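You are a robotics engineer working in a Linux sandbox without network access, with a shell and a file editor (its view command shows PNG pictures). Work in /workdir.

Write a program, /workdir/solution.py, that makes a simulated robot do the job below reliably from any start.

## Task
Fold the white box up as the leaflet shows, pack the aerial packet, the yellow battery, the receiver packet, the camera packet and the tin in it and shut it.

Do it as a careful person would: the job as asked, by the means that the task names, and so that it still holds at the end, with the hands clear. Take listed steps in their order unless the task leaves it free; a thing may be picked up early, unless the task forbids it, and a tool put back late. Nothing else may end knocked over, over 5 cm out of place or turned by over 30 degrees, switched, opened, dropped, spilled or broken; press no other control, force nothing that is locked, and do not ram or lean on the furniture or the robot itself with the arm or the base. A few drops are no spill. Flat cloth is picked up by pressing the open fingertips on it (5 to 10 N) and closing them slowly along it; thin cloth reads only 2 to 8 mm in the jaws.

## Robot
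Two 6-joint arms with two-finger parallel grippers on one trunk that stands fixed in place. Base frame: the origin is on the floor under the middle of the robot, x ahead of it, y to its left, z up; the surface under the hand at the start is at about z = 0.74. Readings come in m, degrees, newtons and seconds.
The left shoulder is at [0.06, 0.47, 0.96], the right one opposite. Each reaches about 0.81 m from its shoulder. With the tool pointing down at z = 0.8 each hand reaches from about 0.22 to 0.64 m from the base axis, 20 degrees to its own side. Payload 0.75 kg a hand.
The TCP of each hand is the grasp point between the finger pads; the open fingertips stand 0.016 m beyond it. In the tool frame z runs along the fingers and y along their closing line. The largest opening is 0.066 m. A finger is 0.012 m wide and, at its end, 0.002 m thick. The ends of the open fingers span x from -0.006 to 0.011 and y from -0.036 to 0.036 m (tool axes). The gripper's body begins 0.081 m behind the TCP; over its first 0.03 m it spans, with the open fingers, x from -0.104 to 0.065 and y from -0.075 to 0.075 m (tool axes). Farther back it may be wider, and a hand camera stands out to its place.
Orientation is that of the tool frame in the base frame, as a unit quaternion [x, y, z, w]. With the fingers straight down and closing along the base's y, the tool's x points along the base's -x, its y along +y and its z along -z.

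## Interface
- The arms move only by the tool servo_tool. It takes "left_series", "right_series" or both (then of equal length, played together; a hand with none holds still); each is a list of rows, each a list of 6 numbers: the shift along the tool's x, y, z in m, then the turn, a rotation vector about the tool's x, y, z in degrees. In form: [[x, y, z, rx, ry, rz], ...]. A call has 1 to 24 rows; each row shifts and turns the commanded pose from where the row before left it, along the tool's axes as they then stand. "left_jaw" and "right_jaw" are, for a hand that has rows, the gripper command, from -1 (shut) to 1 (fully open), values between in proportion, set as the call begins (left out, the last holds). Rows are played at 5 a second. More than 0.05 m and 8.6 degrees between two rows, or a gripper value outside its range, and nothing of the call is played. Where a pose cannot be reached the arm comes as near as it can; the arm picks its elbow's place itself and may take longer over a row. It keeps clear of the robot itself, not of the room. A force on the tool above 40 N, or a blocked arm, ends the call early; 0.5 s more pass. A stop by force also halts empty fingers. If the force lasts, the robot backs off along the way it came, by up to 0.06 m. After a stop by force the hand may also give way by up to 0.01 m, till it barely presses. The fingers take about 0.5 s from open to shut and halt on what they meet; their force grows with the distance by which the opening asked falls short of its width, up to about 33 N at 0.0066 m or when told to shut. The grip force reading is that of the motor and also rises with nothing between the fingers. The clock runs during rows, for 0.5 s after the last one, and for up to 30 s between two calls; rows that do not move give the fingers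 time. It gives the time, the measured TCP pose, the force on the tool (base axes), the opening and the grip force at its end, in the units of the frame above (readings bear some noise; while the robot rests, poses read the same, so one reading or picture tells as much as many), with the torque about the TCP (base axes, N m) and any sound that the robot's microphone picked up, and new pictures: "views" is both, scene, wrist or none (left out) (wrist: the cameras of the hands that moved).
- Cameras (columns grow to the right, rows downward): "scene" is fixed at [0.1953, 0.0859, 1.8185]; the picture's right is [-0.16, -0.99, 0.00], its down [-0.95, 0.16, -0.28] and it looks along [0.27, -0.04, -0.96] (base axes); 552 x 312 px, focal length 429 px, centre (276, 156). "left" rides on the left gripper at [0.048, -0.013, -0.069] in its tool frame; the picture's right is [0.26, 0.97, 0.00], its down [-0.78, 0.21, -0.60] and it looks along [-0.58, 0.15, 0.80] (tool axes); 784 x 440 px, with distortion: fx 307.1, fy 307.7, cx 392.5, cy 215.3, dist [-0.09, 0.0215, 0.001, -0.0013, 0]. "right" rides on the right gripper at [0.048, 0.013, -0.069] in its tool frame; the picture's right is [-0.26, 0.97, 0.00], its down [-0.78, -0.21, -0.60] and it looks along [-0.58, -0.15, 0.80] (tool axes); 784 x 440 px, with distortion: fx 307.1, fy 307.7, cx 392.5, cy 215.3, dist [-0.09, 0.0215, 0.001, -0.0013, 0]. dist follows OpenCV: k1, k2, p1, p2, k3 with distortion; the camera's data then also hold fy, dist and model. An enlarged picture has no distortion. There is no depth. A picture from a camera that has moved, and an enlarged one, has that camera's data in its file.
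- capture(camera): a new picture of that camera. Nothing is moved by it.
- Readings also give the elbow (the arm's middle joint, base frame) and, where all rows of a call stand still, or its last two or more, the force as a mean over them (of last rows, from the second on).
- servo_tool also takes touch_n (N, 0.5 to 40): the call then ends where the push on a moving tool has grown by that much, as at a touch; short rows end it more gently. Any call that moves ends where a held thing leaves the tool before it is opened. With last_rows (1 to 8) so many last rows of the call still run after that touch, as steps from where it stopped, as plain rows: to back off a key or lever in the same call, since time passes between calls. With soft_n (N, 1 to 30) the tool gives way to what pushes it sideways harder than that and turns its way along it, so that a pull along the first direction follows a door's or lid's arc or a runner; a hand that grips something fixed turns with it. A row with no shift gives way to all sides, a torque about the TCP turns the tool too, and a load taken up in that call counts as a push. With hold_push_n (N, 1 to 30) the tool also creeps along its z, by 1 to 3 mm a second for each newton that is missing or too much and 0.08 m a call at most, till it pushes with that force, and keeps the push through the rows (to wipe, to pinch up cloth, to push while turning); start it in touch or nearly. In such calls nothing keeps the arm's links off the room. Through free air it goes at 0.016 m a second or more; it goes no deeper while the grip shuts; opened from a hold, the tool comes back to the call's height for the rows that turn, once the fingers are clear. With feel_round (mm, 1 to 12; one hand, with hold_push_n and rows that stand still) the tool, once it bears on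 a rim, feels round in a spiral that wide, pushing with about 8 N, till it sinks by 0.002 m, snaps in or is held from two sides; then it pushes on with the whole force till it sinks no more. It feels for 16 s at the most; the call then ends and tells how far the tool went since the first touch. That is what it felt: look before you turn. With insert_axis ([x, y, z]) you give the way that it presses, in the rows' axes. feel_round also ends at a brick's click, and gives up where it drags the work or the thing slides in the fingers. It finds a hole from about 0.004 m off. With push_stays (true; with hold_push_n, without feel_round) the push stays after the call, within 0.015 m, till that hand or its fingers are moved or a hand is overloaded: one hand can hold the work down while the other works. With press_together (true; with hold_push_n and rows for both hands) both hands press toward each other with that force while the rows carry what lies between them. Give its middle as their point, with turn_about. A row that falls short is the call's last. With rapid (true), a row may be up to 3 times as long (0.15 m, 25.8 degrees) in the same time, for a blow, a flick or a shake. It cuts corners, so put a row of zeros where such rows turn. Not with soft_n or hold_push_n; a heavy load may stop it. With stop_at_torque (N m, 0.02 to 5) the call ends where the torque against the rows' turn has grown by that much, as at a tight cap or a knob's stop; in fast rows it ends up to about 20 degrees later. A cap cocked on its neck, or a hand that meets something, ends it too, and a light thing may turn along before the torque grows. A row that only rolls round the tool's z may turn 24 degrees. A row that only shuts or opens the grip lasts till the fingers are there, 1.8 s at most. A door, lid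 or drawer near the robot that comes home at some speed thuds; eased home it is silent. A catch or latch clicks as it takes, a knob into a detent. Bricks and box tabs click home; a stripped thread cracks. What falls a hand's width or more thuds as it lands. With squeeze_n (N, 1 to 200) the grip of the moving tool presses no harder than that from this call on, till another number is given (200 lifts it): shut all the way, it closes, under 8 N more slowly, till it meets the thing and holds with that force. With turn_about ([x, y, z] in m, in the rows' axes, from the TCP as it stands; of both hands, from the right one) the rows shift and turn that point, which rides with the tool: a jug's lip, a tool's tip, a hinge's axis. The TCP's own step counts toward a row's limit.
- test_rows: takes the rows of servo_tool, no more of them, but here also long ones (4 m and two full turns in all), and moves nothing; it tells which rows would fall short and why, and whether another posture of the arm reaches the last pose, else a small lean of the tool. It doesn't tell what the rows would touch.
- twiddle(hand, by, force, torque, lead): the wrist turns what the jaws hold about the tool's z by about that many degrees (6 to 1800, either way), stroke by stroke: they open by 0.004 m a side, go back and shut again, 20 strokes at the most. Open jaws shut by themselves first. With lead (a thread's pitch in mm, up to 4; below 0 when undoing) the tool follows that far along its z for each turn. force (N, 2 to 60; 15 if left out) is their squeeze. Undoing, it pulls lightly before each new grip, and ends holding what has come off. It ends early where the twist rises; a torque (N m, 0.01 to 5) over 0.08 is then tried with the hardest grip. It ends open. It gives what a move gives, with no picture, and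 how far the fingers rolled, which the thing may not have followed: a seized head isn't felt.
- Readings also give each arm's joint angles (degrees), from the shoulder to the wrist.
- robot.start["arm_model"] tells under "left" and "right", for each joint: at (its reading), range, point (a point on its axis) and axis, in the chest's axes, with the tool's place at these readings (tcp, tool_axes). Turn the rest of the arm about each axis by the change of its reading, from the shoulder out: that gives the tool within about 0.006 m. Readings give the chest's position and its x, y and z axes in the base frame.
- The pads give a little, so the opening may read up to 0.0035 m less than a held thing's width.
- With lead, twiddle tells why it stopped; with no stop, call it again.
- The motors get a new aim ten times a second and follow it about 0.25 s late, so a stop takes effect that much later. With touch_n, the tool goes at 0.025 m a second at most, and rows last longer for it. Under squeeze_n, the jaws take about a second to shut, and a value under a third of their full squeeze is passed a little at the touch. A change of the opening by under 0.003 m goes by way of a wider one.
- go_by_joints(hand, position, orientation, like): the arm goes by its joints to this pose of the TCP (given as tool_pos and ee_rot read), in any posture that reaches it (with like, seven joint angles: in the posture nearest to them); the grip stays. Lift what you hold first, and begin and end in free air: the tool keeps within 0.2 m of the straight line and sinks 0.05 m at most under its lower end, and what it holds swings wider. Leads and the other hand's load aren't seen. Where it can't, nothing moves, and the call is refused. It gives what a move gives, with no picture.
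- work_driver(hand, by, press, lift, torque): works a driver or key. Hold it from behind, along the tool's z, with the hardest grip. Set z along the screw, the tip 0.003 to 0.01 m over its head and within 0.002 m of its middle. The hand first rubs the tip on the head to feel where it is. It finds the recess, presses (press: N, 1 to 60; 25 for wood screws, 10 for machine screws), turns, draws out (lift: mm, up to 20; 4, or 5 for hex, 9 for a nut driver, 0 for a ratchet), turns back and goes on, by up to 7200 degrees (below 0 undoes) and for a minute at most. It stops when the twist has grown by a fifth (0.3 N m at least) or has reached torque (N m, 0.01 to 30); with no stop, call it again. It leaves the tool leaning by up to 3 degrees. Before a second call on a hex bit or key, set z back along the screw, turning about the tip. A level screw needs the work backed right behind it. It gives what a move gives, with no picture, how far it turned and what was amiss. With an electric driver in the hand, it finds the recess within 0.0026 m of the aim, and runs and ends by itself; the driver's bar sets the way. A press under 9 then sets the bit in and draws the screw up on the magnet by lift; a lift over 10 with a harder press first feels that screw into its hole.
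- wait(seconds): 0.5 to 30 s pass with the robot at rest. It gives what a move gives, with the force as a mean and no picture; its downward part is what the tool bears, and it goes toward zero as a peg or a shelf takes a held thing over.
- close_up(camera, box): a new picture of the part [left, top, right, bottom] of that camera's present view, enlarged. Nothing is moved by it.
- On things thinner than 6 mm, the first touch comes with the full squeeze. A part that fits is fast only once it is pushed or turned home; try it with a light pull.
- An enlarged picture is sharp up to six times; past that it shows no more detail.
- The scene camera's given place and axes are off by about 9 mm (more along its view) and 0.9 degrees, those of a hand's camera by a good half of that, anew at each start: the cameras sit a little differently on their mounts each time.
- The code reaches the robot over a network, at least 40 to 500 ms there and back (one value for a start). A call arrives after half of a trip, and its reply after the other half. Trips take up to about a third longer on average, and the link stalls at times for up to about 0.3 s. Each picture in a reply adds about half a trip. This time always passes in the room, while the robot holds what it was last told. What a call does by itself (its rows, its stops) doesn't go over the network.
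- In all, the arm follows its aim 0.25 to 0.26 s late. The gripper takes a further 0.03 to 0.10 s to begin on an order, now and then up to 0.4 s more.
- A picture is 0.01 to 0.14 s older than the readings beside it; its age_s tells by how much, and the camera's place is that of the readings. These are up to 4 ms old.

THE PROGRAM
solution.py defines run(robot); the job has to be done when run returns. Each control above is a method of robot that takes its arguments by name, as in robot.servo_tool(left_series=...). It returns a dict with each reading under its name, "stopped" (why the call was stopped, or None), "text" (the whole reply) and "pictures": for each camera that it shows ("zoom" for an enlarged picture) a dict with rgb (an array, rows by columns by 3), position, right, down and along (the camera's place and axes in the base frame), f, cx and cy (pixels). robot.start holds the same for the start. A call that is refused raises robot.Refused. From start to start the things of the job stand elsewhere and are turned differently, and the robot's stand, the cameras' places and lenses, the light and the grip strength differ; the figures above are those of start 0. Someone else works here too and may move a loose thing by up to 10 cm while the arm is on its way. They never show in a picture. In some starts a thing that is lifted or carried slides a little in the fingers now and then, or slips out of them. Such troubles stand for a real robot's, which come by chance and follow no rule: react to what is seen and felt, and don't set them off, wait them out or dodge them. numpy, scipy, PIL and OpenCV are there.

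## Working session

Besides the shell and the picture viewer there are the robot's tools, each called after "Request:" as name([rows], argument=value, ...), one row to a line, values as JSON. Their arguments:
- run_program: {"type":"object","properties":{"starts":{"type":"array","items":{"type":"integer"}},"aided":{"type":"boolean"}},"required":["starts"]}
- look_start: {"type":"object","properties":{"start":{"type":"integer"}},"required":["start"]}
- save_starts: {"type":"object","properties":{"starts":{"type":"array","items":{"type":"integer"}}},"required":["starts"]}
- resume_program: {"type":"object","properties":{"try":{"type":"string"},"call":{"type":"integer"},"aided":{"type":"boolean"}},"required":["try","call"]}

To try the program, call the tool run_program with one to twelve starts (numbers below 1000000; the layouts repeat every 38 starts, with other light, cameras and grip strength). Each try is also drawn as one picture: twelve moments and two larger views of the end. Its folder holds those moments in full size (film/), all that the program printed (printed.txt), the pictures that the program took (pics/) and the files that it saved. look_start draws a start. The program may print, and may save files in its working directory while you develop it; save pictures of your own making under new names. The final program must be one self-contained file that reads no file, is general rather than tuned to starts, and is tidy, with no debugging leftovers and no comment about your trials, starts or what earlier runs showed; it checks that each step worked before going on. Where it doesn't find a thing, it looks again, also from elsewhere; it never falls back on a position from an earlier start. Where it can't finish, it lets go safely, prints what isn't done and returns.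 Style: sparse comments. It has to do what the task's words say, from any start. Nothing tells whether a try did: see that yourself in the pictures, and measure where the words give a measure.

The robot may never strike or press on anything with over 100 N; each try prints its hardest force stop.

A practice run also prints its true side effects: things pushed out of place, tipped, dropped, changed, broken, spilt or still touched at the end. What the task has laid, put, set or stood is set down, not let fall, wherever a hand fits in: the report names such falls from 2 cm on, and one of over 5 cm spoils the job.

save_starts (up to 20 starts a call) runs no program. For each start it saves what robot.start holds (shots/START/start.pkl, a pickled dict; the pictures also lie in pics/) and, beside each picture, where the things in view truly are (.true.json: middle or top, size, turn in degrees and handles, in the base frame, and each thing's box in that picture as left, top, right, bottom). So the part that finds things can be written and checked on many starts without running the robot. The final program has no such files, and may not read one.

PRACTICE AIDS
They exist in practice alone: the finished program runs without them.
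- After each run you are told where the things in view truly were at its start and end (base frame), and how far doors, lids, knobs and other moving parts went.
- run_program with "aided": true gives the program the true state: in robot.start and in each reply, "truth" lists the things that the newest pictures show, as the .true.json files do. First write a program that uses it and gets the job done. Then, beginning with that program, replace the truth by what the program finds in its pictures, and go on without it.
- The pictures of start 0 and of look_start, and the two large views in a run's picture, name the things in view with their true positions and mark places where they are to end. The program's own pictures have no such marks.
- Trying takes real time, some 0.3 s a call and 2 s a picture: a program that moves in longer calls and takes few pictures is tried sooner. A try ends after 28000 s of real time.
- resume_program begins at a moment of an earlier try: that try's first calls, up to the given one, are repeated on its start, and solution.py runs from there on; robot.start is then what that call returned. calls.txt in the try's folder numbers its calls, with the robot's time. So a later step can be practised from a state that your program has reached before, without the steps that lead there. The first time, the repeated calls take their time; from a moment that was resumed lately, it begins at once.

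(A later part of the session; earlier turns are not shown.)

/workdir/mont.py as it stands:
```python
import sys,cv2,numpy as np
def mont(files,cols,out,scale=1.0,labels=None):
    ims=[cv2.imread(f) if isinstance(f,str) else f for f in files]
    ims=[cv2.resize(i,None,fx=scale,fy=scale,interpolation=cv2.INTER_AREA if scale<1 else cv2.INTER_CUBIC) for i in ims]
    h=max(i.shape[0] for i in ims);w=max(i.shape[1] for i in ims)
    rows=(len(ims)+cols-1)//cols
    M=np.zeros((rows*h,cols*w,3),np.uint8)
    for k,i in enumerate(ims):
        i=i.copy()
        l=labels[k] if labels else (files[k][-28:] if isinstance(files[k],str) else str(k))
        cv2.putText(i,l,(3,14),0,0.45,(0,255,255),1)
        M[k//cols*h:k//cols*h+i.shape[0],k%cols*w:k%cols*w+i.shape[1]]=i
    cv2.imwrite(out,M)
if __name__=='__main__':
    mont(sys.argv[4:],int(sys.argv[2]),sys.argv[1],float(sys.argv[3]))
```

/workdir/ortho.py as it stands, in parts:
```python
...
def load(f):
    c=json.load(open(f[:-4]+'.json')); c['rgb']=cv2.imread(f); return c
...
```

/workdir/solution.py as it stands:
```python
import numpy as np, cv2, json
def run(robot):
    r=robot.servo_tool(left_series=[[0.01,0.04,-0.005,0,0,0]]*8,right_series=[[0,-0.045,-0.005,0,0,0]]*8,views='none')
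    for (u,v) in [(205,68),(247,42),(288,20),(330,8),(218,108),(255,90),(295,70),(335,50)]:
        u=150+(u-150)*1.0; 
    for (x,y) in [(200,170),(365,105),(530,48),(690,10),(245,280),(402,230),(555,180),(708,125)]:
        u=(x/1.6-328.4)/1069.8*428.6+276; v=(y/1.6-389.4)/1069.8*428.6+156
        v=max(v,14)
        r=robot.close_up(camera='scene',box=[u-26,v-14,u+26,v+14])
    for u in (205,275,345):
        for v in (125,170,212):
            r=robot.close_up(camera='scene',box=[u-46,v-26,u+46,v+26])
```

```bash
cd /workdir; cat > kin.py <<'E'
import math
import numpy as np
import cv2
from scipy.spatial.transform import Rotation

SIGN = {'left': -1.0, 'right': 1.0}
SHOULDER = {'left': np.array([0.06, 0.47, 0.96]), 'right': np.array([0.06, -0.47, 0.96])}
LIMITS = np.array([[-175, 175], [-104, 70], [2, 178], [-175, 175], [-105, 126], [-175, 175]], float)

def rx(a):
    c, s = math.cos(math.radians(a)), math.sin(math.radians(a))
    return np.array([[1, 0, 0], [0, c, -s], [0, s, c]])
def ry(a):
    c, s = math.cos(math.radians(a)), math.sin(math.radians(a))
    return np.array([[c, 0, s], [0, 1, 0], [-s, 0, c]])
def rz(a):
    c, s = math.cos(math.radians(a)), math.sin(math.radians(a))
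    return np.array([[c, -s, 0], [s, c, 0], [0, 0, 1]])
def rexp(v):
    return cv2.Rodrigues(np.asarray(v, float))[0]
def rlog(R):
    return Rotation.from_matrix(R).as_rotvec()
def aim(az, tilt, roll=0.0):
    return rz(az) @ ry(180 - tilt) @ rz(roll)
def fk(h, q, full=False):
    s = SIGN[h]
    R = rz(s * q[0]) @ ry(q[1])
    e = SHOULDER[h] + R @ [0.0595, 0, 0.3]
    R = R @ ry(q[2])
    w = e + R @ [0, 0, 0.3]
    R = R @ rz(s * q[3]) @ ry(q[4]) @ rz(s * q[5])
    return (w + 0.1997 * R[:, 2], R, e, w) if full else (w + 0.1997 * R[:, 2], R)
def ik(h, p, R):
    s = SIGN[h]
    w = np.asarray(p) - 0.1997 * R[:, 2] - SHOULDER[h]
    d = np.linalg.norm(w)
    a, b, off = math.hypot(0.0595, 0.3), 0.3, math.degrees(math.atan2(0.0595, 0.3))
    if d > a + b:
        return None
    q0 = math.degrees(math.atan2(w[1], w[0]))
    bend = math.degrees(math.acos(np.clip((d * d - a * a - b * b) / (2 * a * b), -1, 1)))
    q1 = math.degrees(math.atan2(math.hypot(w[0], w[1]), w[2]) - math.acos(np.clip((d * d + a * a - b * b) / (2 * a * d), -1, 1))) - off
    q2 = bend + off
    M = (rz(q0) @ ry(q1 + q2)).T @ R
    q3 = math.degrees(math.atan2(M[1, 2], M[0, 2]))
    q4 = math.degrees(math.acos(np.clip(M[2, 2], -1, 1)))
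    q5 = math.degrees(math.atan2(M[2, 1], -M[2, 0]))
    return np.array([s * q0, q1, q2, s * q3, q4, s * q5])
E
cat > dev.py <<'E'
import sys,json,pickle,time,os
from kin import *
np.set_printoptions(precision=4,suppress=True,linewidth=170)
H=('left','right')
class Rig:
    def __init__(s,robot):
        s.robot=robot; s.cmd={}; s.log=[]; s.r={}; s.take(robot.start)
        for h in H: s.cmd[h]=s.pose(h)
    def take(s,r):
        s.r.update(r); s.last=r; return r
    def pose(s,h):
        return np.array(s.r[h+'_tool_pos']),Rotation.from_quat(s.r[h+'_ee_rot']).as_matrix()
    def q(s,h):
        return np.delete(np.array(s.r[h+'_joint angles']),2)
    def go(s,left=None,right=None,step=0.04,turn=8,hold=0,**kw):
        paths={h:(w if isinstance(w,list) else [w]) for h,w in (('left',left),('right',right)) if w is not None}
        n=max(len(w) for w in paths.values())
        rows={h:[] for h in paths}; cur={h:s.cmd[h] for h in paths}
        for k in range(n):
            tg={h:w[min(k,len(w)-1)] for h,w in paths.items()}
            tg={h:(np.array(t[0],float),cur[h][1] if t[1] is None else t[1]) for h,t in tg.items()}
            m=max(1,*[int(np.ceil(max(np.linalg.norm(tg[h][0]-cur[h][0])/step,np.degrees(np.linalg.norm(rlog(cur[h][1].T@tg[h][1])))/turn)-1e-6)) for h in paths])
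            for h in paths:
                p0,R0=cur[h]; dv=rlog(R0.T@tg[h][1])/m; R=R0
                for i in range(m):
                    rows[h].append([float(v) for v in list(R.T@(tg[h][0]-p0)/m)+list(np.degrees(dv))]); R=R@rexp(dv)
                cur[h]=tg[h]
        for h in paths: rows[h]+=[[0.]*6]*hold
        N=len(rows[h]); views=kw.pop('views','none')
        for i in range(0,N,24):
            r=s.take(s.robot.servo_tool(**{h+'_series':rows[h][i:i+24] for h in paths},views=views if i+24>=N else 'none',**kw))
            if r['stopped']: print('STOPPED',r['stopped']); break
        s.cmd.update(cur)
        return r
    def show(s,tag,hs=H):
        for h in hs:
            p,R=s.pose(h); c=s.cmd[h]
            print(f"{tag} t={s.r['t']:.1f} {h[0]} p={np.round(p*1000,1)} err={np.round((p-c[0])*1000,1)} rot={np.round(np.degrees(rlog(R@c[1].T)),1)} F={s.r[h+'_ft_force']} w={s.r[h+'_width']}")
    def extra(s):
        return [l for l in s.last['text'].split('\n') if not l.startswith(('left_','right_','t:','chest','left joints','right joints','truth'))]
    def rec(s,tag,r=None):
        r=r or s.last
        s.log.append(dict(tag=tag,cmd=dict(s.cmd),r=dict(r),all={k:v for k,v in s.r.items() if k!='pictures'}))
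    def save(s,n='log.pkl'):
        pickle.dump(s.log,open(n,'wb'))
E
cat > mk.sh <<'E'
#!/bin/bash
# joins the given files into solution.py
cat "$@" | grep -v -E '^from (kin|dev|model|vis|core|box) import' > /workdir/solution.py; python3 -m py_compile /workdir/solution.py
E
chmod +x mk.sh
cat > e1.py <<'E'
def run(robot):
    g=Rig(robot); print(os.getcwd())
    g.show('start')
    g.go(left=([0.38,0.45,1.0],aim(0,0)),right=([0.36,-0.3,0.95],aim(30,0))); g.show('a')
    for i in range(3):
        g.go(left=g.cmd['left'],right=g.cmd['right']); g.show('zero')
    for i in range(6):
        g.go(right=(g.cmd['right'][0]+[0,0,0.002],None)); g.show('up2',['right'])
    for i in range(6):
        g.go(right=(g.cmd['right'][0]+[0,0,-0.002],None)); g.show('dn2',['right'])
    for i in range(5):
        g.go(right=(g.cmd['right'][0]+[0.002,0,0],None)); g.show('x2',['right'])
    for k,(p,R) in enumerate([([.40,-.15,.90],aim(45,10)),([.40,-.15,.80],aim(45,10)),([.42,-.05,.85],aim(50,30)),([.42,-.05,.85],aim(50,30,90)),([.42,-.05,.85],aim(50,30,170)),([.42,-.05,.85],aim(50,30,0)),([.42,-.05,.85],aim(50,30,-90)),([.42,-.15,.85],aim(90,40,-90)),([.42,-.15,.85],aim(90,40,0)),([.35,-.1,.85],aim(0,40,0)),([.40,-.15,.90],aim(45,10))]):
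        print(ik('right',p,R))
        g.go(right=(p,R),views='wrist',hold=2); g.show('c%d'%k,['right']); g.rec('c%d'%k); print(g.q('right'),g.extra())
    g.go(left=([.42,.02,.92],aim(-90,80,0)),right=([.42,-.08,.97],aim(90,0,0)),views='wrist',left_jaw=1,right_jaw=1); g.show('look'); g.rec('look')
    g.go(left=g.cmd['left'],right=([.42,-.08,.97],aim(0,0,0)),views='wrist',right_jaw=-1); g.show('look'); g.rec('look')
    g.save()
E
./mk.sh kin.py dev.py e1.py
```

```text
(no output)
```

Request:
run_program(starts=[0])

```text
start 0: the program ran to its end; ended at 67 s after 34 calls; force stops 0; side effects: none; picture: runs/005_start0/film.png
truly, at the start (base frame, m): white box middle [0.462, -0.034, 0.741], turned -1.0 degrees; aerial packet middle [0.364, 0.449, 0.751], turned 26.0 degrees; white box inside top [0.463, -0.032, 0.743], turned -1.0 degrees; yellow battery middle [0.47, -0.42, 0.75], turned 4.0 degrees; receiver packet middle [0.505, 0.443, 0.75], turned 167.0 degrees; camera packet middle [0.335, 0.306, 0.751], turned -78.0 degrees; tin middle [0.592, -0.32, 0.751], turned -103.0 degrees; white box lid flap middle [0.466, 0.268, 0.741], turned to 0.0 degrees (shut 90.0, open 0.0); white box lid middle [0.465, 0.172, 0.741], turned to 0.0 degrees (shut 90.0, open 0.0); white box left front ear middle [0.336, -0.14, 0.741], turned to -0.0 degrees (shut 90.0, open 0.0); white box left side middle [0.337, -0.032, 0.741], turned to 0.0 degrees (shut 90.0, open 0.0); white box left lid wing middle [0.35, 0.177, 0.741], turned to 0.0 degrees (shut 90.0, open 0.0); white box right lid wing middle [0.581, 0.174, 0.741], turned to 0.0 degrees (shut 90.0, open 0.0); white box front wall middle [0.461, -0.14, 0.741], turned to -0.0 degrees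 (shut 90.0, open 0.0); white box wall top middle [0.461, -0.167, 0.741], turned to -0.0 degrees (shut 90.0, open 0.0); white box inner wall middle [0.46, -0.194, 0.741], turned to -0.0 degrees (shut 90.0, open 0.0)
truly, at the end (base frame, m): white box middle [0.462, -0.034, 0.741], turned -1.0 degrees; aerial packet middle [0.364, 0.449, 0.751], turned 26.0 degrees; white box inside top [0.463, -0.032, 0.743], turned -1.0 degrees; yellow battery middle [0.47, -0.42, 0.75], turned 4.0 degrees; receiver packet middle [0.505, 0.443, 0.75], turned 167.0 degrees; camera packet middle [0.335, 0.306, 0.751], turned -78.0 degrees; tin middle [0.592, -0.32, 0.751], turned -103.0 degrees; white box back wall middle [0.464, 0.072, 0.741], turned to -0.0 degrees (shut 90.0, open 0.0); white box left side middle [0.337, -0.032, 0.741], turned to 0.0 degrees (shut 90.0, open 0.0); white box left back ear middle [0.338, 0.073, 0.741], turned to 0.0 degrees (shut 90.0, open 0.0); white box lid middle [0.465, 0.172, 0.741], turned to 0.0 degrees (shut 90.0, open 0.0); white box front wall middle [0.461, -0.14, 0.741], turned to -0.0 degrees (shut 90.0, open 0.0); white box left lid wing middle [0.35, 0.177, 0.741], turned to 0.0 degrees (shut 90.0, open 0.0); white box right side middle [0.588, -0.036, 0.741], turned to 0.0 degrees (shut 90.0, open 0.0); white box right back ear middle [0.589, 0.07, 0.741], turned to 0.0 degrees (shut 90.0, open 0.0); white box wall top middle [0.461, -0.167, 0.741], turned to -0.0 degrees (shut 90.0, open 0.0)
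truly, parts that move: white box lid flap turns from 90 (shut) to 0 (open) degrees: 0 at the start, 0 to 0 on the way, 0 at the end; white box lid turns from 90 (shut) to 0 (open) degrees: 0 at the start, 0 to 0 on the way, 0 at the end; white box left front ear turns from 90 (shut) to 0 (open) degrees: -0 at the start, -0 to -0 on the way, -0 at the end; white box left side turns from 90 (shut) to 0 (open) degrees: 0 at the start, 0 to 0 on the way, 0 at the end; white box left lid wing turns from 90 (shut) to 0 (open) degrees: 0 at the start, 0 to 0 on the way, 0 at the end; white box right lid wing turns from 90 (shut) to 0 (open) degrees: 0 at the start, 0 to 0 on the way, 0 at the end; white box front wall turns from 90 (shut) to 0 (open) degrees: -0 at the start, -0 to -0 on the way, -0 at the end; white box wall top turns from 90 (shut) to 0 (open) degrees: -0 at the start, -0 to -0 on the way, -0 at the end
]
c1 t=26.9 r p=[ 403.5 -148.2  807.2] err=[3.5 1.8 7.2] rot=[ 0.5 -0.6 -0.2] F=[0.9, -0.6, 0.8] w=0.066
[43.  29.5 99.4  0.4 40.3 -2.1] []
[49.2663 30.4178 93.095   0.8225 26.4916 -1.3715]
c2 t=28.9 r p=[419.2 -51.3 854. ] err=[-0.8 -1.3  4. ] rot=[0.  0.1 0.1] F=[-2.5, -2.1, 1.8] w=0.066
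[49.1 29.7 93.4  1.3 27.  -2.1] []
[49.2663 30.4178 93.095   0.8225 26.4916 88.6285]
c3 t=32.7 r p=[420.2 -50.4 854.6] err=[ 0.2 -0.4  4.6] rot=[ 0.1 -0.2 -0. ] F=[-2.1, -3.6, -0.4] w=0.066
[49.2 29.8 93.3  0.7 26.6 88.6] []
[ 49.2663  30.4178  93.095    0.8225  26.4916 168.6285]
c4 t=36.0 r p=[420.6 -50.  855. ] err=[0.6 0.  5. ] rot=[ 0.3 -0.3 -0.1] F=[0.6, 0.7, 1.6] w=0.066
[ 49.2  29.8  93.3   0.7  26.4 168.7] []
[49.2663 30.4178 93.095   0.8225 26.4916 -1.3715]
c5 t=41.9 r p=[420.  -50.3 854. ] err=[ 0.  -0.3  4. ] rot=[ 0.2 -0.1 -0.1] F=[-2.7, -3.8, 0.1] w=0.066
[49.3 29.9 93.2  0.7 26.7 -1.2] []
[ 49.2663  30.4178  93.095    0.8225  26.4916 -91.3715]
c6 t=45.9 r p=[420.1 -50.3 853.8] err=[ 0.1 -0.3  3.8] rot=[ 0.3  0.1 -0.4] F=[-1.1, -1.5, 0.9] w=0.066
[ 49.3  29.9  93.2   0.6  26.7 -90.7] []
[ 28.0273  25.9649 106.0223  57.0807  42.5268 166.094 ]
c7 t=48.0 r p=[ 418.2 -121.   841.9] err=[-1.8 29.  -8.1] rot=[ -3.4   1.8 -11.2] F=[2.5, 2.2, -2.5] w=0.066
[  34.4   26.4  105.3   52.7   32.6 -175.6] ['right hand out of reach, approached as far as the arm can: row 5 (row 5: joint 6 at its end (1 is at the shoulder); short by 0.012 m and 5.0 degrees)']
[  28.0273   25.9649  106.0223   57.0807   42.5268 -103.906 ]
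c8 t=51.9 r p=[ 418.2 -122.2  842.7] err=[-1.8 27.8 -7.3] rot=[ -3.5   1.9 -11.2] F=[-0.3, 0.7, -1.8] w=0.066
[ 34.2  26.3 105.3  52.4  33.  -85.2] []
[ 66.4018  25.3987 107.0566 -56.3904  45.0132 107.0718]
c9 t=55.9 r p=[363.1 -60.1 854. ] err=[13.1 39.9  4. ] rot=[ -2.7   0.8 -11. ] F=[-1.5, -5.8, 0.7] w=0.066
[ 67.9  35.7  86.7 -46.3  60.9 102.5] []
[43.1251 20.1646 94.3411  0.395  55.5002 -2.0702]
c10 t=58.6 r p=[ 398.9 -115.9  891.5] err=[-1.1 34.1 -8.5] rot=[ -3.7   1.5 -11.4] F=[-1.0, -0.7, -1.9] w=0.066
[47.6 27.3 84.1 -3.8 62.9 15.4] []
look t=62.9 l p=[420.7  22.2 922.2] err=[0.7 2.2 2.2] rot=[ 0.7 -0.2  0.5] F=[-4.2, 2.9, 1.4] w=0.066
look t=62.9 r p=[436.1 -51.8 967.6] err=[16.1 28.2 -2.4] rot=[ -1.9   0.5 -14.4] F=[-1.2, -2.8, 0.1] w=0.066
look t=66.7 l p=[420.4  21.2 923.3] err=[0.4 1.2 3.3] rot=[ 0.4 -0.4  0.2] F=[-3.0, 1.9, 1.9] w=0.066
look t=66.7 r p=[435.2 -51.2 966.4] err=[15.2 28.8 -3.6] rot=[ -2.2   0.6 -13.6] F=[-2.2, -1.0, -0.2] w=0.0
```

```bash
cd /workdir; d=$(ls -d runs/* | tail -1); ls $d; cat $d/printed.txt
```

```text
calls.txt
film
film.png
log.pkl
pics
printed.txt
solution.py
/workdir/runs/005_start0
start t=0.0 l p=[460.8 283.4 976.9] err=[0. 0. 0.] rot=[0. 0. 0.] F=[0.0, 0.1, -0.8] w=0.066
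start t=0.0 r p=[ 341.8  -92.1 1009.7] err=[0. 0. 0.] rot=[0. 0. 0.] F=[0.5, -0.1, -0.2] w=0.066
a t=1.9 l p=[382.  448.1 995.3] err=[ 2.  -1.9 -4.7] rot=[-0.2  0.8 -0.1] F=[5.2, 0.2, 1.9] w=0.066
a t=1.9 r p=[ 358.1 -297.4  946.4] err=[-1.9  2.6 -3.6] rot=[-0.2  0.7  0. ] F=[4.8, 2.7, 0.5] w=0.066
zero t=3.0 l p=[381.3 449.  995.3] err=[ 1.3 -1.  -4.7] rot=[-0.2  0.7 -0. ] F=[4.5, -0.3, 1.1] w=0.066
zero t=3.0 r p=[ 358.5 -298.7  945.9] err=[-1.5  1.3 -4.1] rot=[-0.2  0.7  0.1] F=[2.6, 2.3, -0.9] w=0.066
zero t=4.0 l p=[381.1 449.  995.2] err=[ 1.1 -1.  -4.8] rot=[-0.2  0.7 -0. ] F=[5.6, -1.0, -0.1] w=0.066
zero t=4.0 r p=[ 358.4 -298.8  945.9] err=[-1.6  1.2 -4.1] rot=[-0.2  0.7  0.1] F=[2.3, 1.9, 0.2] w=0.066
zero t=5.0 l p=[380.9 449.  995.2] err=[ 0.9 -1.  -4.8] rot=[-0.2  0.7 -0. ] F=[4.5, -0.8, 0.5] w=0.066
zero t=5.0 r p=[ 358.3 -298.9  946. ] err=[-1.7  1.1 -4. ] rot=[-0.2  0.7  0.1] F=[3.0, 2.5, 0.5] w=0.066
up2 t=6.0 r p=[ 358.4 -299.1  946. ] err=[-1.6  0.9 -6. ] rot=[-0.2  0.7  0.1] F=[1.0, 0.6, -1.9] w=0.066
up2 t=7.1 r p=[ 357.7 -299.6  947.2] err=[-2.3  0.4 -6.8] rot=[-0.2  0.8  0.1] F=[1.2, 1.2, -3.0] w=0.066
up2 t=8.1 r p=[ 357.5 -300.5  948.2] err=[-2.5 -0.5 -7.8] rot=[-0.3  0.9  0.1] F=[-0.1, -0.2, -2.2] w=0.066
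up2 t=9.2 r p=[ 357.5 -300.4  950.4] err=[-2.5 -0.4 -7.6] rot=[-0.3  1.   0.1] F=[0.4, 0.2, -2.5] w=0.066
up2 t=10.2 r p=[ 357.8 -300.1  952.6] err=[-2.2 -0.1 -7.4] rot=[-0.3  1.   0.1] F=[0.6, -0.5, -2.5] w=0.066
up2 t=11.2 r p=[ 358.2 -300.2  954.5] err=[-1.8 -0.2 -7.5] rot=[-0.2  0.9  0.1] F=[-0.3, -0.5, -3.0] w=0.066
dn2 t=12.3 r p=[ 358.3 -300.4  955.2] err=[-1.7 -0.4 -4.8] rot=[-0.2  0.8  0.1] F=[1.4, 0.3, -1.3] w=0.066
dn2 t=13.3 r p=[ 359.  -300.2  955.3] err=[-1.  -0.2 -2.7] rot=[-0.2  0.7  0.1] F=[2.7, 1.6, 0.3] w=0.066
dn2 t=14.4 r p=[ 359.5 -299.8  954.6] err=[-0.5  0.2 -1.4] rot=[0.  0.4 0.1] F=[2.6, 1.5, 0.7] w=0.066
dn2 t=15.4 r p=[ 359.6 -299.8  953.8] err=[-0.4  0.2 -0.2] rot=[0.1 0.3 0.1] F=[2.8, 1.1, 0.4] w=0.066
dn2 t=16.5 r p=[ 360.1 -299.8  952.7] err=[0.1 0.2 0.7] rot=[0.2 0.2 0.1] F=[2.3, 0.7, 0.8] w=0.066
dn2 t=17.5 r p=[ 360.1 -299.8  951.5] err=[0.1 0.2 1.5] rot=[ 0.3 -0.1  0.1] F=[2.8, 1.3, 1.3] w=0.066
x2 t=18.5 r p=[ 360.2 -300.1  951.3] err=[-1.8 -0.1  1.3] rot=[ 0.3 -0.1  0.1] F=[-1.3, -0.1, 0.0] w=0.066
x2 t=19.6 r p=[ 360.4 -300.2  951.4] err=[-3.6 -0.2  1.4] rot=[ 0.3 -0.1  0.1] F=[-2.4, -1.0, -1.5] w=0.066
x2 t=20.6 r p=[ 362.8 -300.   952.5] err=[-3.2  0.   2.5] rot=[ 0.5 -0.4  0.1] F=[-2.8, -1.6, -1.2] w=0.066
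x2 t=21.7 r p=[ 365.4 -300.9  953.1] err=[-2.6 -0.9  3.1] rot=[ 0.5 -0.5  0.1] F=[-4.1, -1.4, -0.4] w=0.066
x2 t=22.7 r p=[ 367.8 -300.7  953.4] err=[-2.2 -0.7  3.4] rot=[ 0.5 -0.6  0.1] F=[-3.7, -1.9, -1.1] w=0.066
[43.1251 20.1646 94.3411  0.395  55.5002 -2.0702]
c0 t=24.9 r p=[ 399.  -152.5  904.1] err=[-1.  -2.5  4.1] rot=[ 0.1 -0.  -0.3] F=[-3.6, -3.4, 0.2] w=0.066
[43.  19.3 94.8  0.5 55.8 -2. ] []
[43.1251 30.1964 99.7694  0.506  40.0405 -2.2339]
c1 t=26.9 r p=[ 403.5 -148.2  807.2] err=[3.5 1.8 7.2] rot=[ 0.5 -0.6 -0.2] F=[0.9, -0.6, 0.8] w=0.066
[43.  29.5 99.4  0.4 40.3 -2.1] []
[49.2663 30.4178 93.095   0.8225 26.4916 -1.3715]
c2 t=28.9 r p=[419.2 -51.3 854. ] err=[-0.8 -1.3  4. ] rot=[0.  0.1 0.1] F=[-2.5, -2.1, 1.8] w=0.066
[49.1 29.7 93.4  1.3 27.  -2.1] []
[49.2663 30.4178 93.095   0.8225 26.4916 88.6285]
c3 t=32.7 r p=[420.2 -50.4 854.6] err=[ 0.2 -0.4  4.6] rot=[ 0.1 -0.2 -0. ] F=[-2.1, -3.6, -0.4] w=0.066
[49.2 29.8 93.3  0.7 26.6 88.6] []
[ 49.2663  30.4178  93.095    0.8225  26.4916 168.6285]
c4 t=36.0 r p=[420.6 -50.  855. ] err=[0.6 0.  5. ] rot=[ 0.3 -0.3 -0.1] F=[0.6, 0.7, 1.6] w=0.066
[ 49.2  29.8  93.3   0.7  26.4 168.7] []
[49.2663 30.4178 93.095   0.8225 26.4916 -1.3715]
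c5 t=41.9 r p=[420.  -50.3 854. ] err=[ 0.  -0.3  4. ] rot=[ 0.2 -0.1 -0.1] F=[-2.7, -3.8, 0.1] w=0.066
[49.3 29.9 93.2  0.7 26.7 -1.2] []
[ 49.2663  30.4178  93.095    0.8225  26.4916 -91.3715]
c6 t=45.9 r p=[420.1 -50.3 853.8] err=[ 0.1 -0.3  3.8] rot=[ 0.3  0.1 -0.4] F=[-1.1, -1.5, 0.9] w=0.066
[ 49.3  29.9  93.2   0.6  26.7 -90.7] []
[ 28.0273  25.9649 106.0223  57.0807  42.5268 166.094 ]
c7 t=48.0 r p=[ 418.2 -121.   841.9] err=[-1.8 29.  -8.1] rot=[ -3.4   1.8 -11.2] F=[2.5, 2.2, -2.5] w=0.066
[  34.4   26.4  105.3   52.7   32.6 -175.6] ['right hand out of reach, approached as far as the arm can: row 5 (row 5: joint 6 at its end (1 is at the shoulder); short by 0.012 m and 5.0 degrees)']
[  28.0273   25.9649  106.0223   57.0807   42.5268 -103.906 ]
c8 t=51.9 r p=[ 418.2 -122.2  842.7] err=[-1.8 27.8 -7.3] rot=[ -3.5   1.9 -11.2] F=[-0.3, 0.7, -1.8] w=0.066
[ 34.2  26.3 105.3  52.4  33.  -85.2] []
[ 66.4018  25.3987 107.0566 -56.3904  45.0132 107.0718]
c9 t=55.9 r p=[363.1 -60.1 854. ] err=[13.1 39.9  4. ] rot=[ -2.7   0.8 -11. ] F=[-1.5, -5.8, 0.7] w=0.066
[ 67.9  35.7  86.7 -46.3  60.9 102.5] []
[43.1251 20.1646 94.3411  0.395  55.5002 -2.0702]
c10 t=58.6 r p=[ 398.9 -115.9  891.5] err=[-1.1 34.1 -8.5] rot=[ -3.7   1.5 -11.4] F=[-1.0, -0.7, -1.9] w=0.066
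[47.6 27.3 84.1 -3.8 62.9 15.4] []
look t=62.9 l p=[420.7  22.2 922.2] err=[0.7 2.2 2.2] rot=[ 0.7 -0.2  0.5] F=[-4.2, 2.9, 1.4] w=0.066
look t=62.9 r p=[436.1 -51.8 967.6] err=[16.1 28.2 -2.4] rot=[ -1.9   0.5 -14.4] F=[-1.2, -2.8, 0.1] w=0.066
look t=66.7 l p=[420.4  21.2 923.3] err=[0.4 1.2 3.3] rot=[ 0.4 -0.4  0.2] F=[-3.0, 1.9, 1.9] w=0.066
look t=66.7 r p=[435.2 -51.2 966.4] err=[15.2 28.8 -3.6] rot=[ -2.2   0.6 -13.6] F=[-2.2, -1.0, -0.2] w=0.0
```

```bash
cd /workdir; ls runs/005_start0/pics | tr '\n' ' '; python3 mont.py v/a.png 2 1 runs/005_start0/pics/0{33,34}_{left,right}.png runs/005_start0/pics/02{3,4}_right.png
```

```text
000_left.json 000_left.png 000_right.json 000_right.png 000_scene.json 000_scene.png 026_right.json 026_right.png 027_right.json 027_right.png 029_right.json 029_right.png 030_right.json 030_right.png 032_right.json 032_right.png 033_right.json 033_right.png 035_right.json 035_right.png 036_right.json 036_right.png 038_right.json 038_right.png 039_right.json 039_right.png 041_right.json 041_right.png 042_left.json 042_left.png 042_right.json 042_right.png 044_left.json 044_left.png 044_right.json 044_right.png [ WARN:0@0.016] global loadsave.cpp:275 findDecoder imread_('runs/005_start0/pics/033_left.png'): can't open/read file: check file path/integrity
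[ WARN:0@0.031] global loadsave.cpp:275 findDecoder imread_('runs/005_start0/pics/034_left.png'): can't open/read file: check file path/integrity
[ WARN:0@0.031] global loadsave.cpp:275 findDecoder imread_('runs/005_start0/pics/034_right.png'): can't open/read file: check file path/integrity
[ WARN:0@0.031] global loadsave.cpp:275 findDecoder imread_('runs/005_start0/pics/023_right.png'): can't open/read file: check file path/integrity
[ WARN:0@0.031] global loadsave.cpp:275 findDecoder imread_('runs/005_start0/pics/024_right.png'): can't open/read file: check file path/integrity
Traceback (most recent call last):
  File "/workdir/mont.py", line 15, in <module>
    mont(sys.argv[4:],int(sys.argv[2]),sys.argv[1],float(sys.argv[3]))
    ~~~~^^^^^^^^^^^^^^^^^^^^^^^^^^^^^^^^^^^^^^^^^^^^^^^^^^^^^^^^^^^^^^
  File "/workdir/mont.py", line 4, in mont
    ims=[cv2.resize(i,None,fx=scale,fy=scale,interpolation=cv2.INTER_AREA if scale<1 else cv2.INTER_CUBIC) for i in ims]
         ~~~~~~~~~~^^^^^^^^^^^^^^^^^^^^^^^^^^^^^^^^^^^^^^^^^^^^^^^^^^^^^^^^^^^^^^^^^^^^^^^^^^^^^^^^^^^^^^^
cv2.error: OpenCV(4.12.0) /io/opencv/modules/imgproc/src/resize.cpp:4208: error: (-215:Assertion failed) !ssize.empty() in function 'resize'
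```

View /workdir/v/a.png

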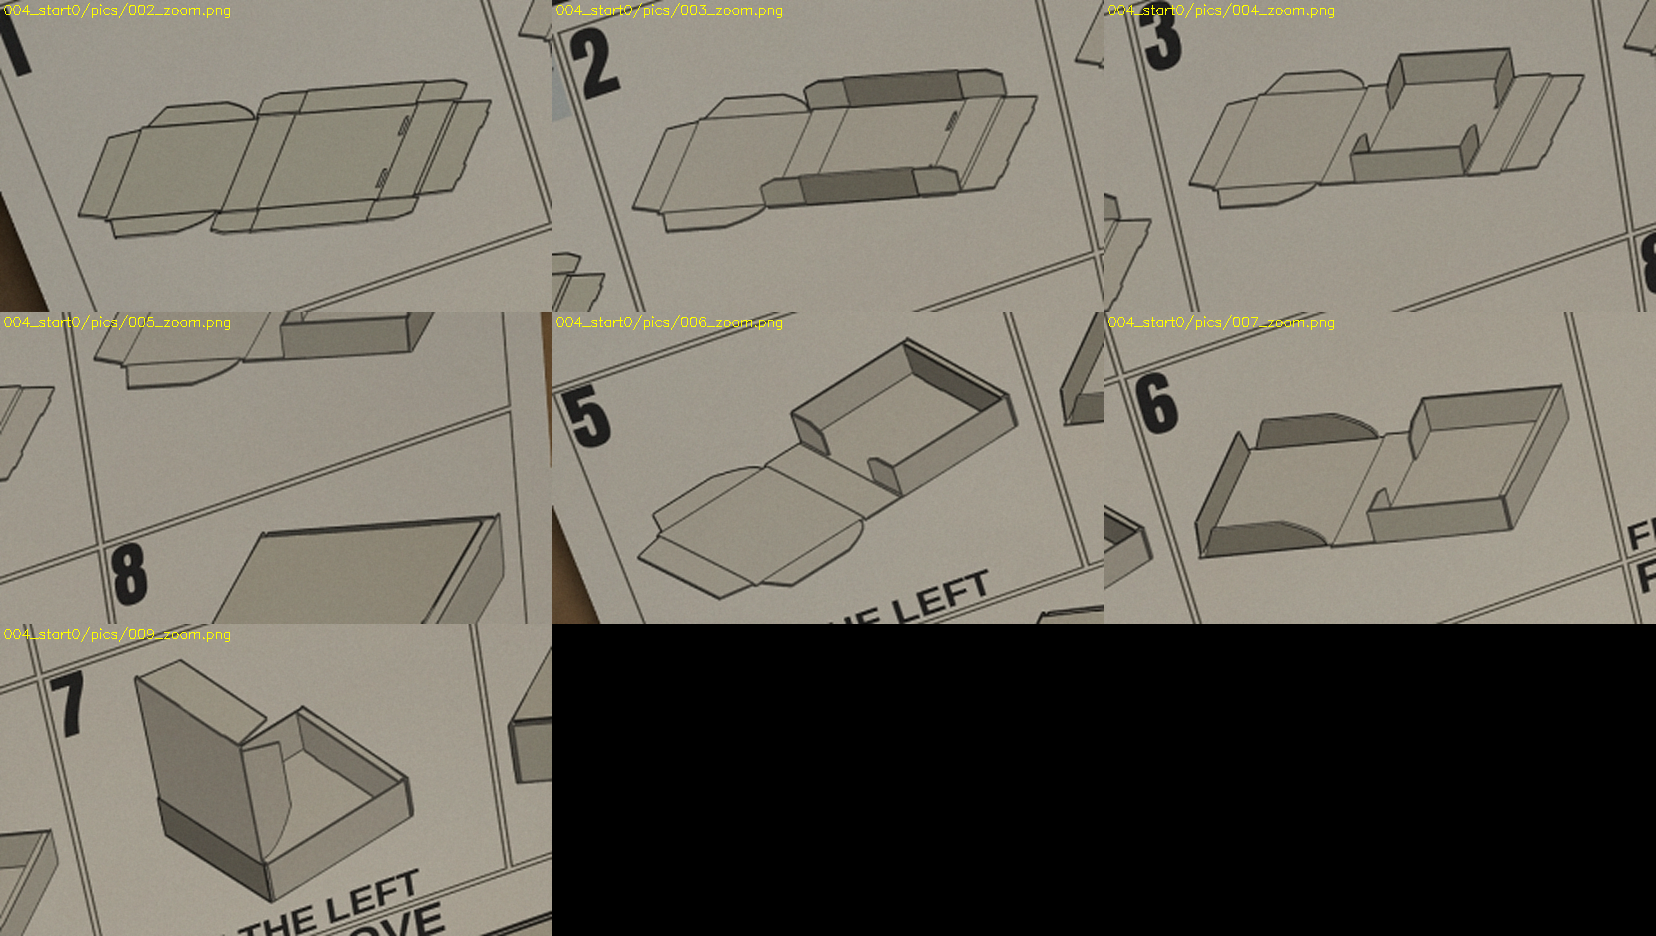

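```bash
cd /workdir; python3 mont.py v/a.png 2 0.9 runs/005_start0/pics/0{42,44}_{left,right}.png runs/005_start0/pics/0{27,33}_right.png
```

```text
(no output)
```

View /workdir/v/a.png

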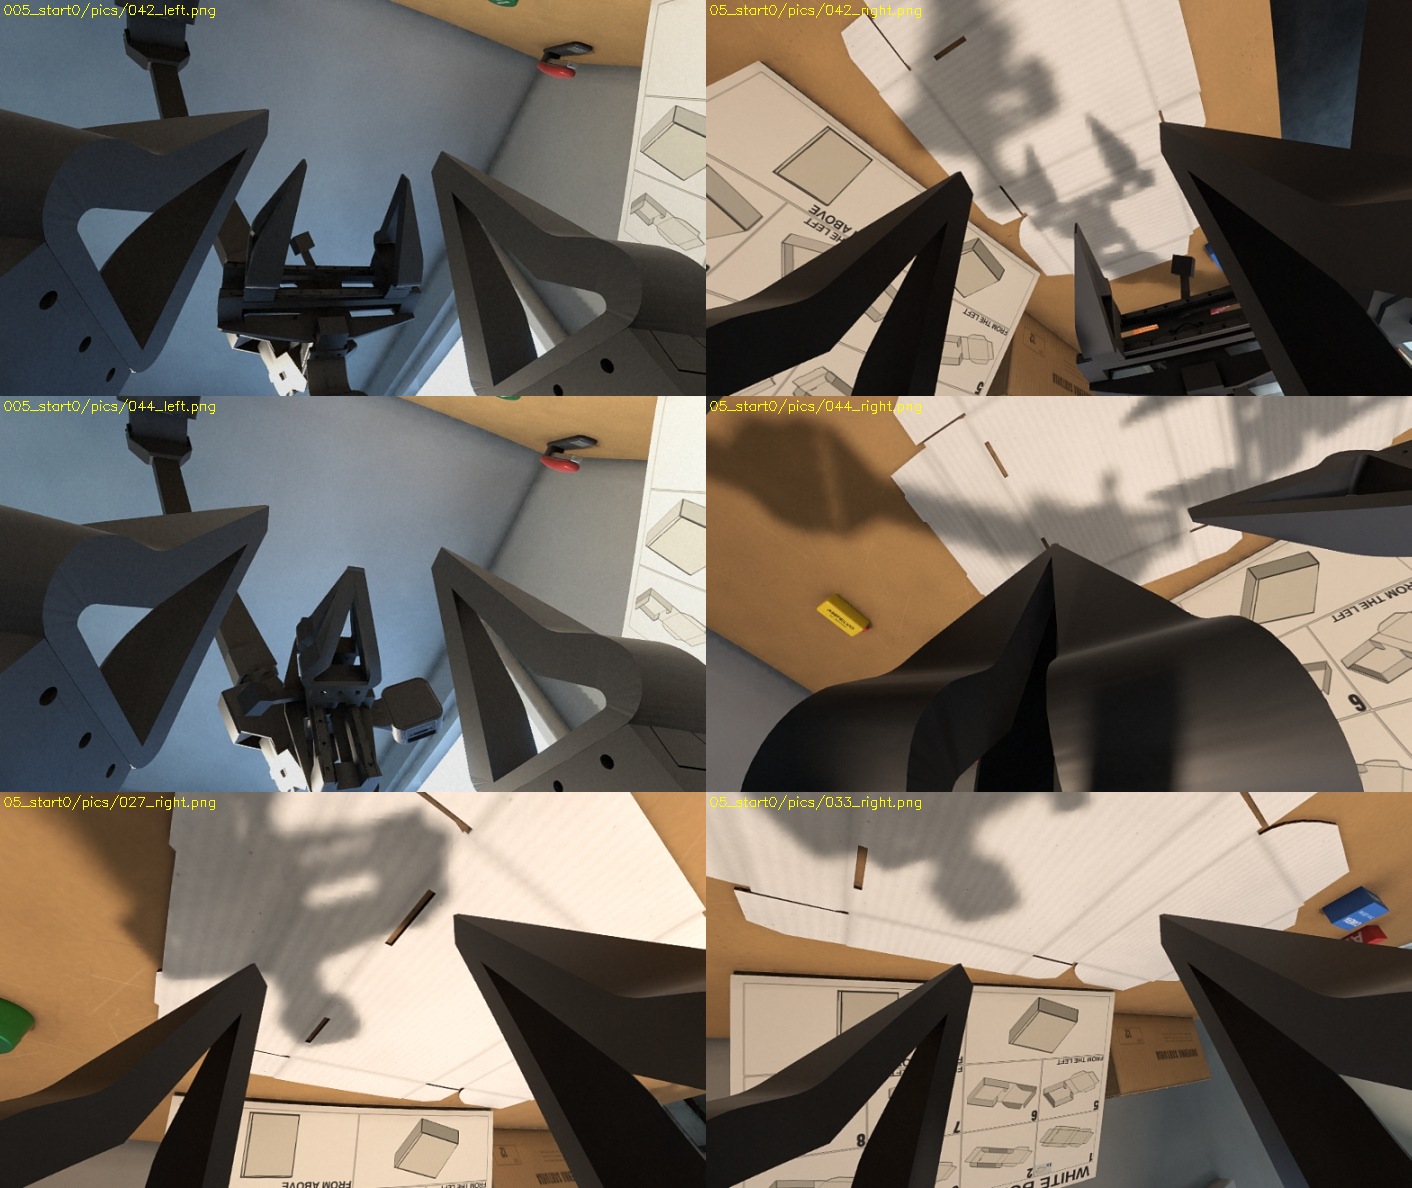

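```bash
cd /workdir; cat > flat.py <<'E'
from kin import *
HALF=[(80.8,322.8),(92.5,283.7),(97.9,283.7),(97.9,276.3),(137.4,260.8),(137.4,180.1),(129.1,164.1),(120.8,151.2),(113.1,142.6),(105.6,138),(98,136.6),(98,130.5),(101.9,130.5),(101.9,79),(105.1,79),(105.1,133.7),(138,133.7),(147.8,113.6),(147.8,79),(149.7,79),(149.7,-79),(147.8,-79),(147.8,-118.5),(138,-138.4),(105.1,-138.4),(105.1,-79),(103.1,-79),(103.1,-130.5),(99,-130.5),(96,-182.7),(73.4,-182.7),(71.5,-185.6),(40.5,-185.6),(38.7,-182.7)]
OUT=np.array(HALF+[(-x,y) for x,y in HALF[::-1]])/1000
def samples(step=0.006):
    P=[];N=[]
    for a,b in zip(OUT,np.roll(OUT,-1,0)):
        L=np.linalg.norm(b-a)
        if L<0.008 or (abs(a[0]-b[0])<1e-4 and 0.1<abs(a[0])<0.106): continue
        t=(b-a)/L; n=max(1,int((L-0.004)/step))
        for k in range(n):
            P.append(a+t*(0.002+(L-0.004)*(k+.5)/n)); N.append([-t[1],t[0]])
    return np.array(P),np.array(N)
def cam(c):
    return np.array(c['position'],float),np.array([c['right'],c['down'],c['along']],float).T
def pix(c,d):
    z=np.maximum(d[...,2],1e-3); x=d[...,0]/z; y=d[...,1]/z
    if 'dist' in c:
        k1,k2,p1,p2,k3=c['dist']; r=np.minimum(x*x+y*y,4); g=1+k1*r+k2*r*r
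        x,y=x*g+2*p1*x*y+p2*(r+2*x*x),y*g+p1*(r+2*y*y)+2*p2*x*y
    return np.stack([c['cx']-.5+c['f']*x,c['cy']-.5+c.get('fy',c['f'])*y],-1)
def fitflat(c,bp,yaw,z=0.7425,draw=None):
    P2,N2=samples(); Rb=rz(yaw)
    P=np.c_[P2,0*P2[:,0]]@Rb.T+[bp[0],bp[1],z]; N=np.c_[N2,0*P2[:,0]]@Rb.T
    p0,R0=cam(c); R0=Rotation.from_matrix(R0).as_matrix()
    im=cv2.GaussianBlur(c['rgb'].astype(np.float32),(0,0),0.7)+3
    h,w=im.shape[:2]
    def pr(x,Q): return pix(c,(Q-p0-x[:3])@(rexp(x[3:])@R0))
    x=np.zeros(6)
    for rng in (45,45,30,20,12,8,5,4,4):
        uv=pr(x,P); T=np.cross([0,0,1],N); t=pr(x,P+T*1e-3)-uv; t/=np.linalg.norm(t,axis=1)[:,None]
        n=np.c_[t[:,1],-t[:,0]]; n*=np.sign(((pr(x,P+N*1e-3)-uv)*n).sum(1))[:,None]
        s=np.arange(-rng-3,rng+4); q=(uv[:,None]+s[None,:,None]*n[:,None]).astype(np.float32)
        v=cv2.remap(im,q[...,0],q[...,1],cv2.INTER_LINEAR,borderValue=(1,1,1))
        ch=np.log(v[...,0]/v[...,2]); B=v[...,2]
        sc=(ch[:,6:]-ch[:,:-6]); ok=(sc>0.3)&(v[:,6:,0]>45)&(B[:,:-6]>45)&(B[:,:-6]>1.3*B[:,6:])
        gr=(B[:,2:-4]-B[:,4:-2])/(B[:,:-6]+B[:,6:])
        S=np.where(ok,gr,0)*np.exp(-.5*(s[3:-3]/rng)**2); k=S.argmax(1); i=np.arange(len(k))
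        good=(S[i,k]>0.1)&(k>0)&(k<S.shape[1]-1)&(((P-p0)@R0[:,2])>0.02)
        k=np.clip(k,1,S.shape[1]-2); a,b,cc=gr[i,k-1],gr[i,k],gr[i,k+1]
        d=s[3:-3][k]+np.clip(.5*(a-cc)/np.minimum(a-2*b+cc,-1e-6),-1,1)
        tgt=uv+d[:,None]*n
        for it in range(4):
            u=pr(x,P); r=((u-tgt)*n).sum(1)
            J=np.stack([((pr(x+1e-5*e,P)-u)*n).sum(1)/1e-5 for e in np.eye(6)],1)
            sg=max(0.6,rng/5); W=good/(1+(r/sg)**2)/sg**2
            Pr=np.diag([1/.02**2]*3+[1/.08**2]*3)*3
            x=x-np.linalg.solve(J.T@(J*W[:,None])+Pr,J.T@(W*r)+Pr@x)
    if draw is not None:
        o=c['rgb'][...,::-1].copy()
        for u,g in zip(pr(x,P),good):
            if abs(u).max()<2000: cv2.circle(o,(int(u[0]+.5),int(u[1]+.5)),1,(0,255,0) if g else (0,0,255),-1)
        draw.append(o)
    return p0+x[:3],rexp(x[3:])@R0,x,good.sum(),np.sqrt(np.median(r[good]**2)) if good.any() else 9
E
cat > a1.py <<'E'
import pickle,sys
from flat import *
from mont import mont
np.set_printoptions(precision=1,suppress=True,linewidth=170)
L=pickle.load(open('runs/005_start0/log.pkl','rb')); D=[]
for e in L[:12]:
    c=e['r']['pictures']['right']
    p,R,x,n,res=fitflat(c,(0.4622,-0.0340),-0.75,draw=D)
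    tp=np.array(e['all']['right_tool_pos']); TR=Rotation.from_quat(e['all']['right_ee_rot']).as_matrix()
    tip=tp+TR[:,2]*0.016
    dt=p+rexp(x[3:])@(tip-np.array(c['position']))-tip
    print(e['tag'],n,round(res,2),'cam',x[:3]*1000,'rot',np.degrees(x[3:]),'toolrot',TR.T@np.degrees(x[3:]),'tip',dt*1000,'tool',TR.T@dt*1000,e['all']['right_joint angles'])
mont(D,4,'v/a.png',0.5)
E
python3 a1.py
```

```text
c0 131 0.06 cam [-1.  -0.1 -5.6] rot [ 1.3  0.4 -0.4] toolrot [-1.1 -0.6  0.6] tip [-1.3  1.2 -5.2] tool [1.  1.8 5.1] [43.0, 19.3, 0.0, 94.8, 0.5, 55.8, -2.0]
c1 102 0.07 cam [-0.1  0.9 -4.5] rot [ 1.1  0.4 -0.8] toolrot [-0.9 -0.4  1. ] tip [-0.2  1.6 -4.2] tool [-0.2  1.3  4.3] [43.0, 29.5, 0.0, 99.4, 0.4, 40.3, -2.1]
c2 114 0.06 cam [ 1.7  1.3 -3.2] rot [ 0.9  0.3 -0.7] toolrot [-0.4 -0.5  1.1] tip [ 2.2  1.3 -2.6] tool [-0.8 -0.9  3.4] [49.1, 29.7, 0.0, 93.4, 1.3, 27.0, -2.1]
c3 82 0.05 cam [ 2.2 -0.6 -2.3] rot [ 1.4  0.7 -0.6] toolrot [-0.7  1.   1.2] tip [ 1.1  0.9 -3.1] tool [-0.3 -0.3  3.4] [49.2, 29.8, 0.0, 93.3, 0.7, 26.6, 88.6]
c4 92 0.06 cam [ 0.1 -1.2 -3. ] rot [ 1.8  0.1 -0.5] toolrot [0.6 1.4 1.1] tip [-0.1  1.9 -2.9] tool [-0.1 -1.3  3.2] [49.2, 29.8, 0.0, 93.3, 0.7, 26.4, 168.7]
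c5 114 0.06 cam [ 1.7  1.4 -3.1] rot [ 1.   0.4 -0.8] toolrot [-0.4 -0.5  1.1] tip [ 2.1  1.4 -2.5] tool [-0.8 -0.7  3.4] [49.3, 29.9, 0.0, 93.2, 0.7, 26.7, -1.2]
c6 103 0.06 cam [-0.3  0.7 -3.8] rot [ 1.4 -0.2 -0.9] toolrot [ 1.2 -0.2  1.2] tip [ 1.1  2.3 -2.1] tool [-0.7 -1.1  3.1] [49.3, 29.9, 0.0, 93.2, 0.6, 26.7, -90.7]
c7 103 0.04 cam [ 0.1 -0.4 -2.1] rot [ 1.1 -0.9 -1.6] toolrot [1.3 1.5 0.9] tip [ 3.   1.7 -1.3] tool [ 2.6 -1.1  2.4] [34.4, 26.4, 0.0, 105.3, 52.7, 32.6, -175.6]
c8 122 0.04 cam [ 1.3  1.3 -3. ] rot [ 0.5 -0.5 -1.5] toolrot [ 1.2 -0.6  1. ] tip [ 3.8  0.9 -2. ] tool [-0.2 -3.6  2.5] [34.2, 26.3, 0.0, 105.3, 52.4, 33.0, -85.2]
c9 98 0.06 cam [ 0.7 -3.1 -4.1] rot [ 0.8  2.  -0.4] toolrot [-0.1  2.1  0.5] tip [-0.8 -3.2 -7.5] tool [ 5.  -2.9  5.8] [67.9, 35.7, 0.0, 86.7, -46.3, 60.9, 102.5]
c10 112 0.06 cam [-0.8 -0.8 -5.2] rot [ 1.4  0.7 -0.2] toolrot [-1.5 -0.1  0.4] tip [-1.8  0.9 -5.5] tool [1.6 1.9 5.3] [47.6, 27.3, 0.0, 84.1, -3.8, 62.9, 15.4]
look 116 0.06 cam [-0.3 -0.7 -7.1] rot [1.2 0.7 0.7] toolrot [-1.  -1.  -0.7] tip [-1.9  1.4 -6.5] tool [-1.1  2.1  6.5] [48.3, 57.3, 0.0, 14.2, -0.8, 110.4, -27.6]
```

```bash
cd /workdir
cat >> dev.py <<'E'
def tool(z,y):
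    z=np.array(z,float); z/=np.linalg.norm(z); y=np.array(y,float); y=y-z*(y@z); y/=np.linalg.norm(y)
    return np.c_[np.cross(y,z),y,z]
def zdir(az,tilt): return aim(az,tilt)[:,2]
def tip(p,R,y=0.0): return (np.array(p,float)-R@[0.0025,y,0.016],R)
def angles(g,tag='',cam='scene'):
    r=g.robot.capture(camera=cam); T=r.get('truth',[])
    T=T['things'] if isinstance(T,dict) else T
    g.truth={t['name']:t for t in T}
    b=g.truth.get('white box',{})
    print(tag,'BOX',b.get('centre'),b.get('yaw'),b.get('tilt'),{t['name'][10:]:t['now'] for t in T if 'now' in t})
    return r
def now(g,tag=''):
    T=g.last.get('truth',[]); b=[t for t in T if t['name']=='white box']
    print('  ',tag,[(t['centre'],t['yaw'],t['tilt']) for t in b],{t['name'][10:]:t['now'] for t in T if 'now' in t and abs(t['now'])>0.5},g.extra())
E
cat > e2.py <<'E'
def run(robot):
    g=Rig(robot)
    C=np.array([0.4622,-0.034,0.74]); Rb=rz(-0.75)
    B=lambda x,y,z: C+Rb@np.array([x,y,z])/1000
    RL=tool(zdir(-75,35),[0,1,0]); RL=aim(-75,35,0)
    RR=tool(zdir(50,35),[-1,0,0])
    print(ik('left',*tip(B(-40,20,0),RL)),ik('right',*tip(B(-165,-20,0),RR)))
    g.go(left=tip(B(-40,20,60),RL),right=tip(B(-168,-20,60),RR),left_jaw=1,right_jaw=-1,hold=1); g.show('above'); now(g)
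    g.go(left=tip(B(-40,20,-15),RL),right=tip(B(-168,-20,-6),RR),step=0.01,hold=1,views='wrist'); g.show('down'); now(g)
    for x in (-158,-150,-142):
        g.go(right=tip(B(x,-20,-6),RR),step=0.003); g.show('slide',['right']); now(g)
    g.go(right=g.cmd['right'],views='wrist'); now(g)
    for a in (10,20,35,50,70,90):
        r=40
        g.go(right=tip(B(-101.5-r*np.cos(np.radians(a)),-20,r*np.sin(np.radians(a))),RR),step=0.004,views='wrist' if a in (20,50,90) else 'none'); g.show('arc%d'%a); now(g)
    g.go(right=tip(B(-165,-20,40),RR),step=0.01,views='scene'); now(g,'released')
    g.go(right=g.cmd['right'],hold=15,views='wrist'); now(g,'later')
E
./mk.sh kin.py dev.py e2.py
```

```text
(no output)
```

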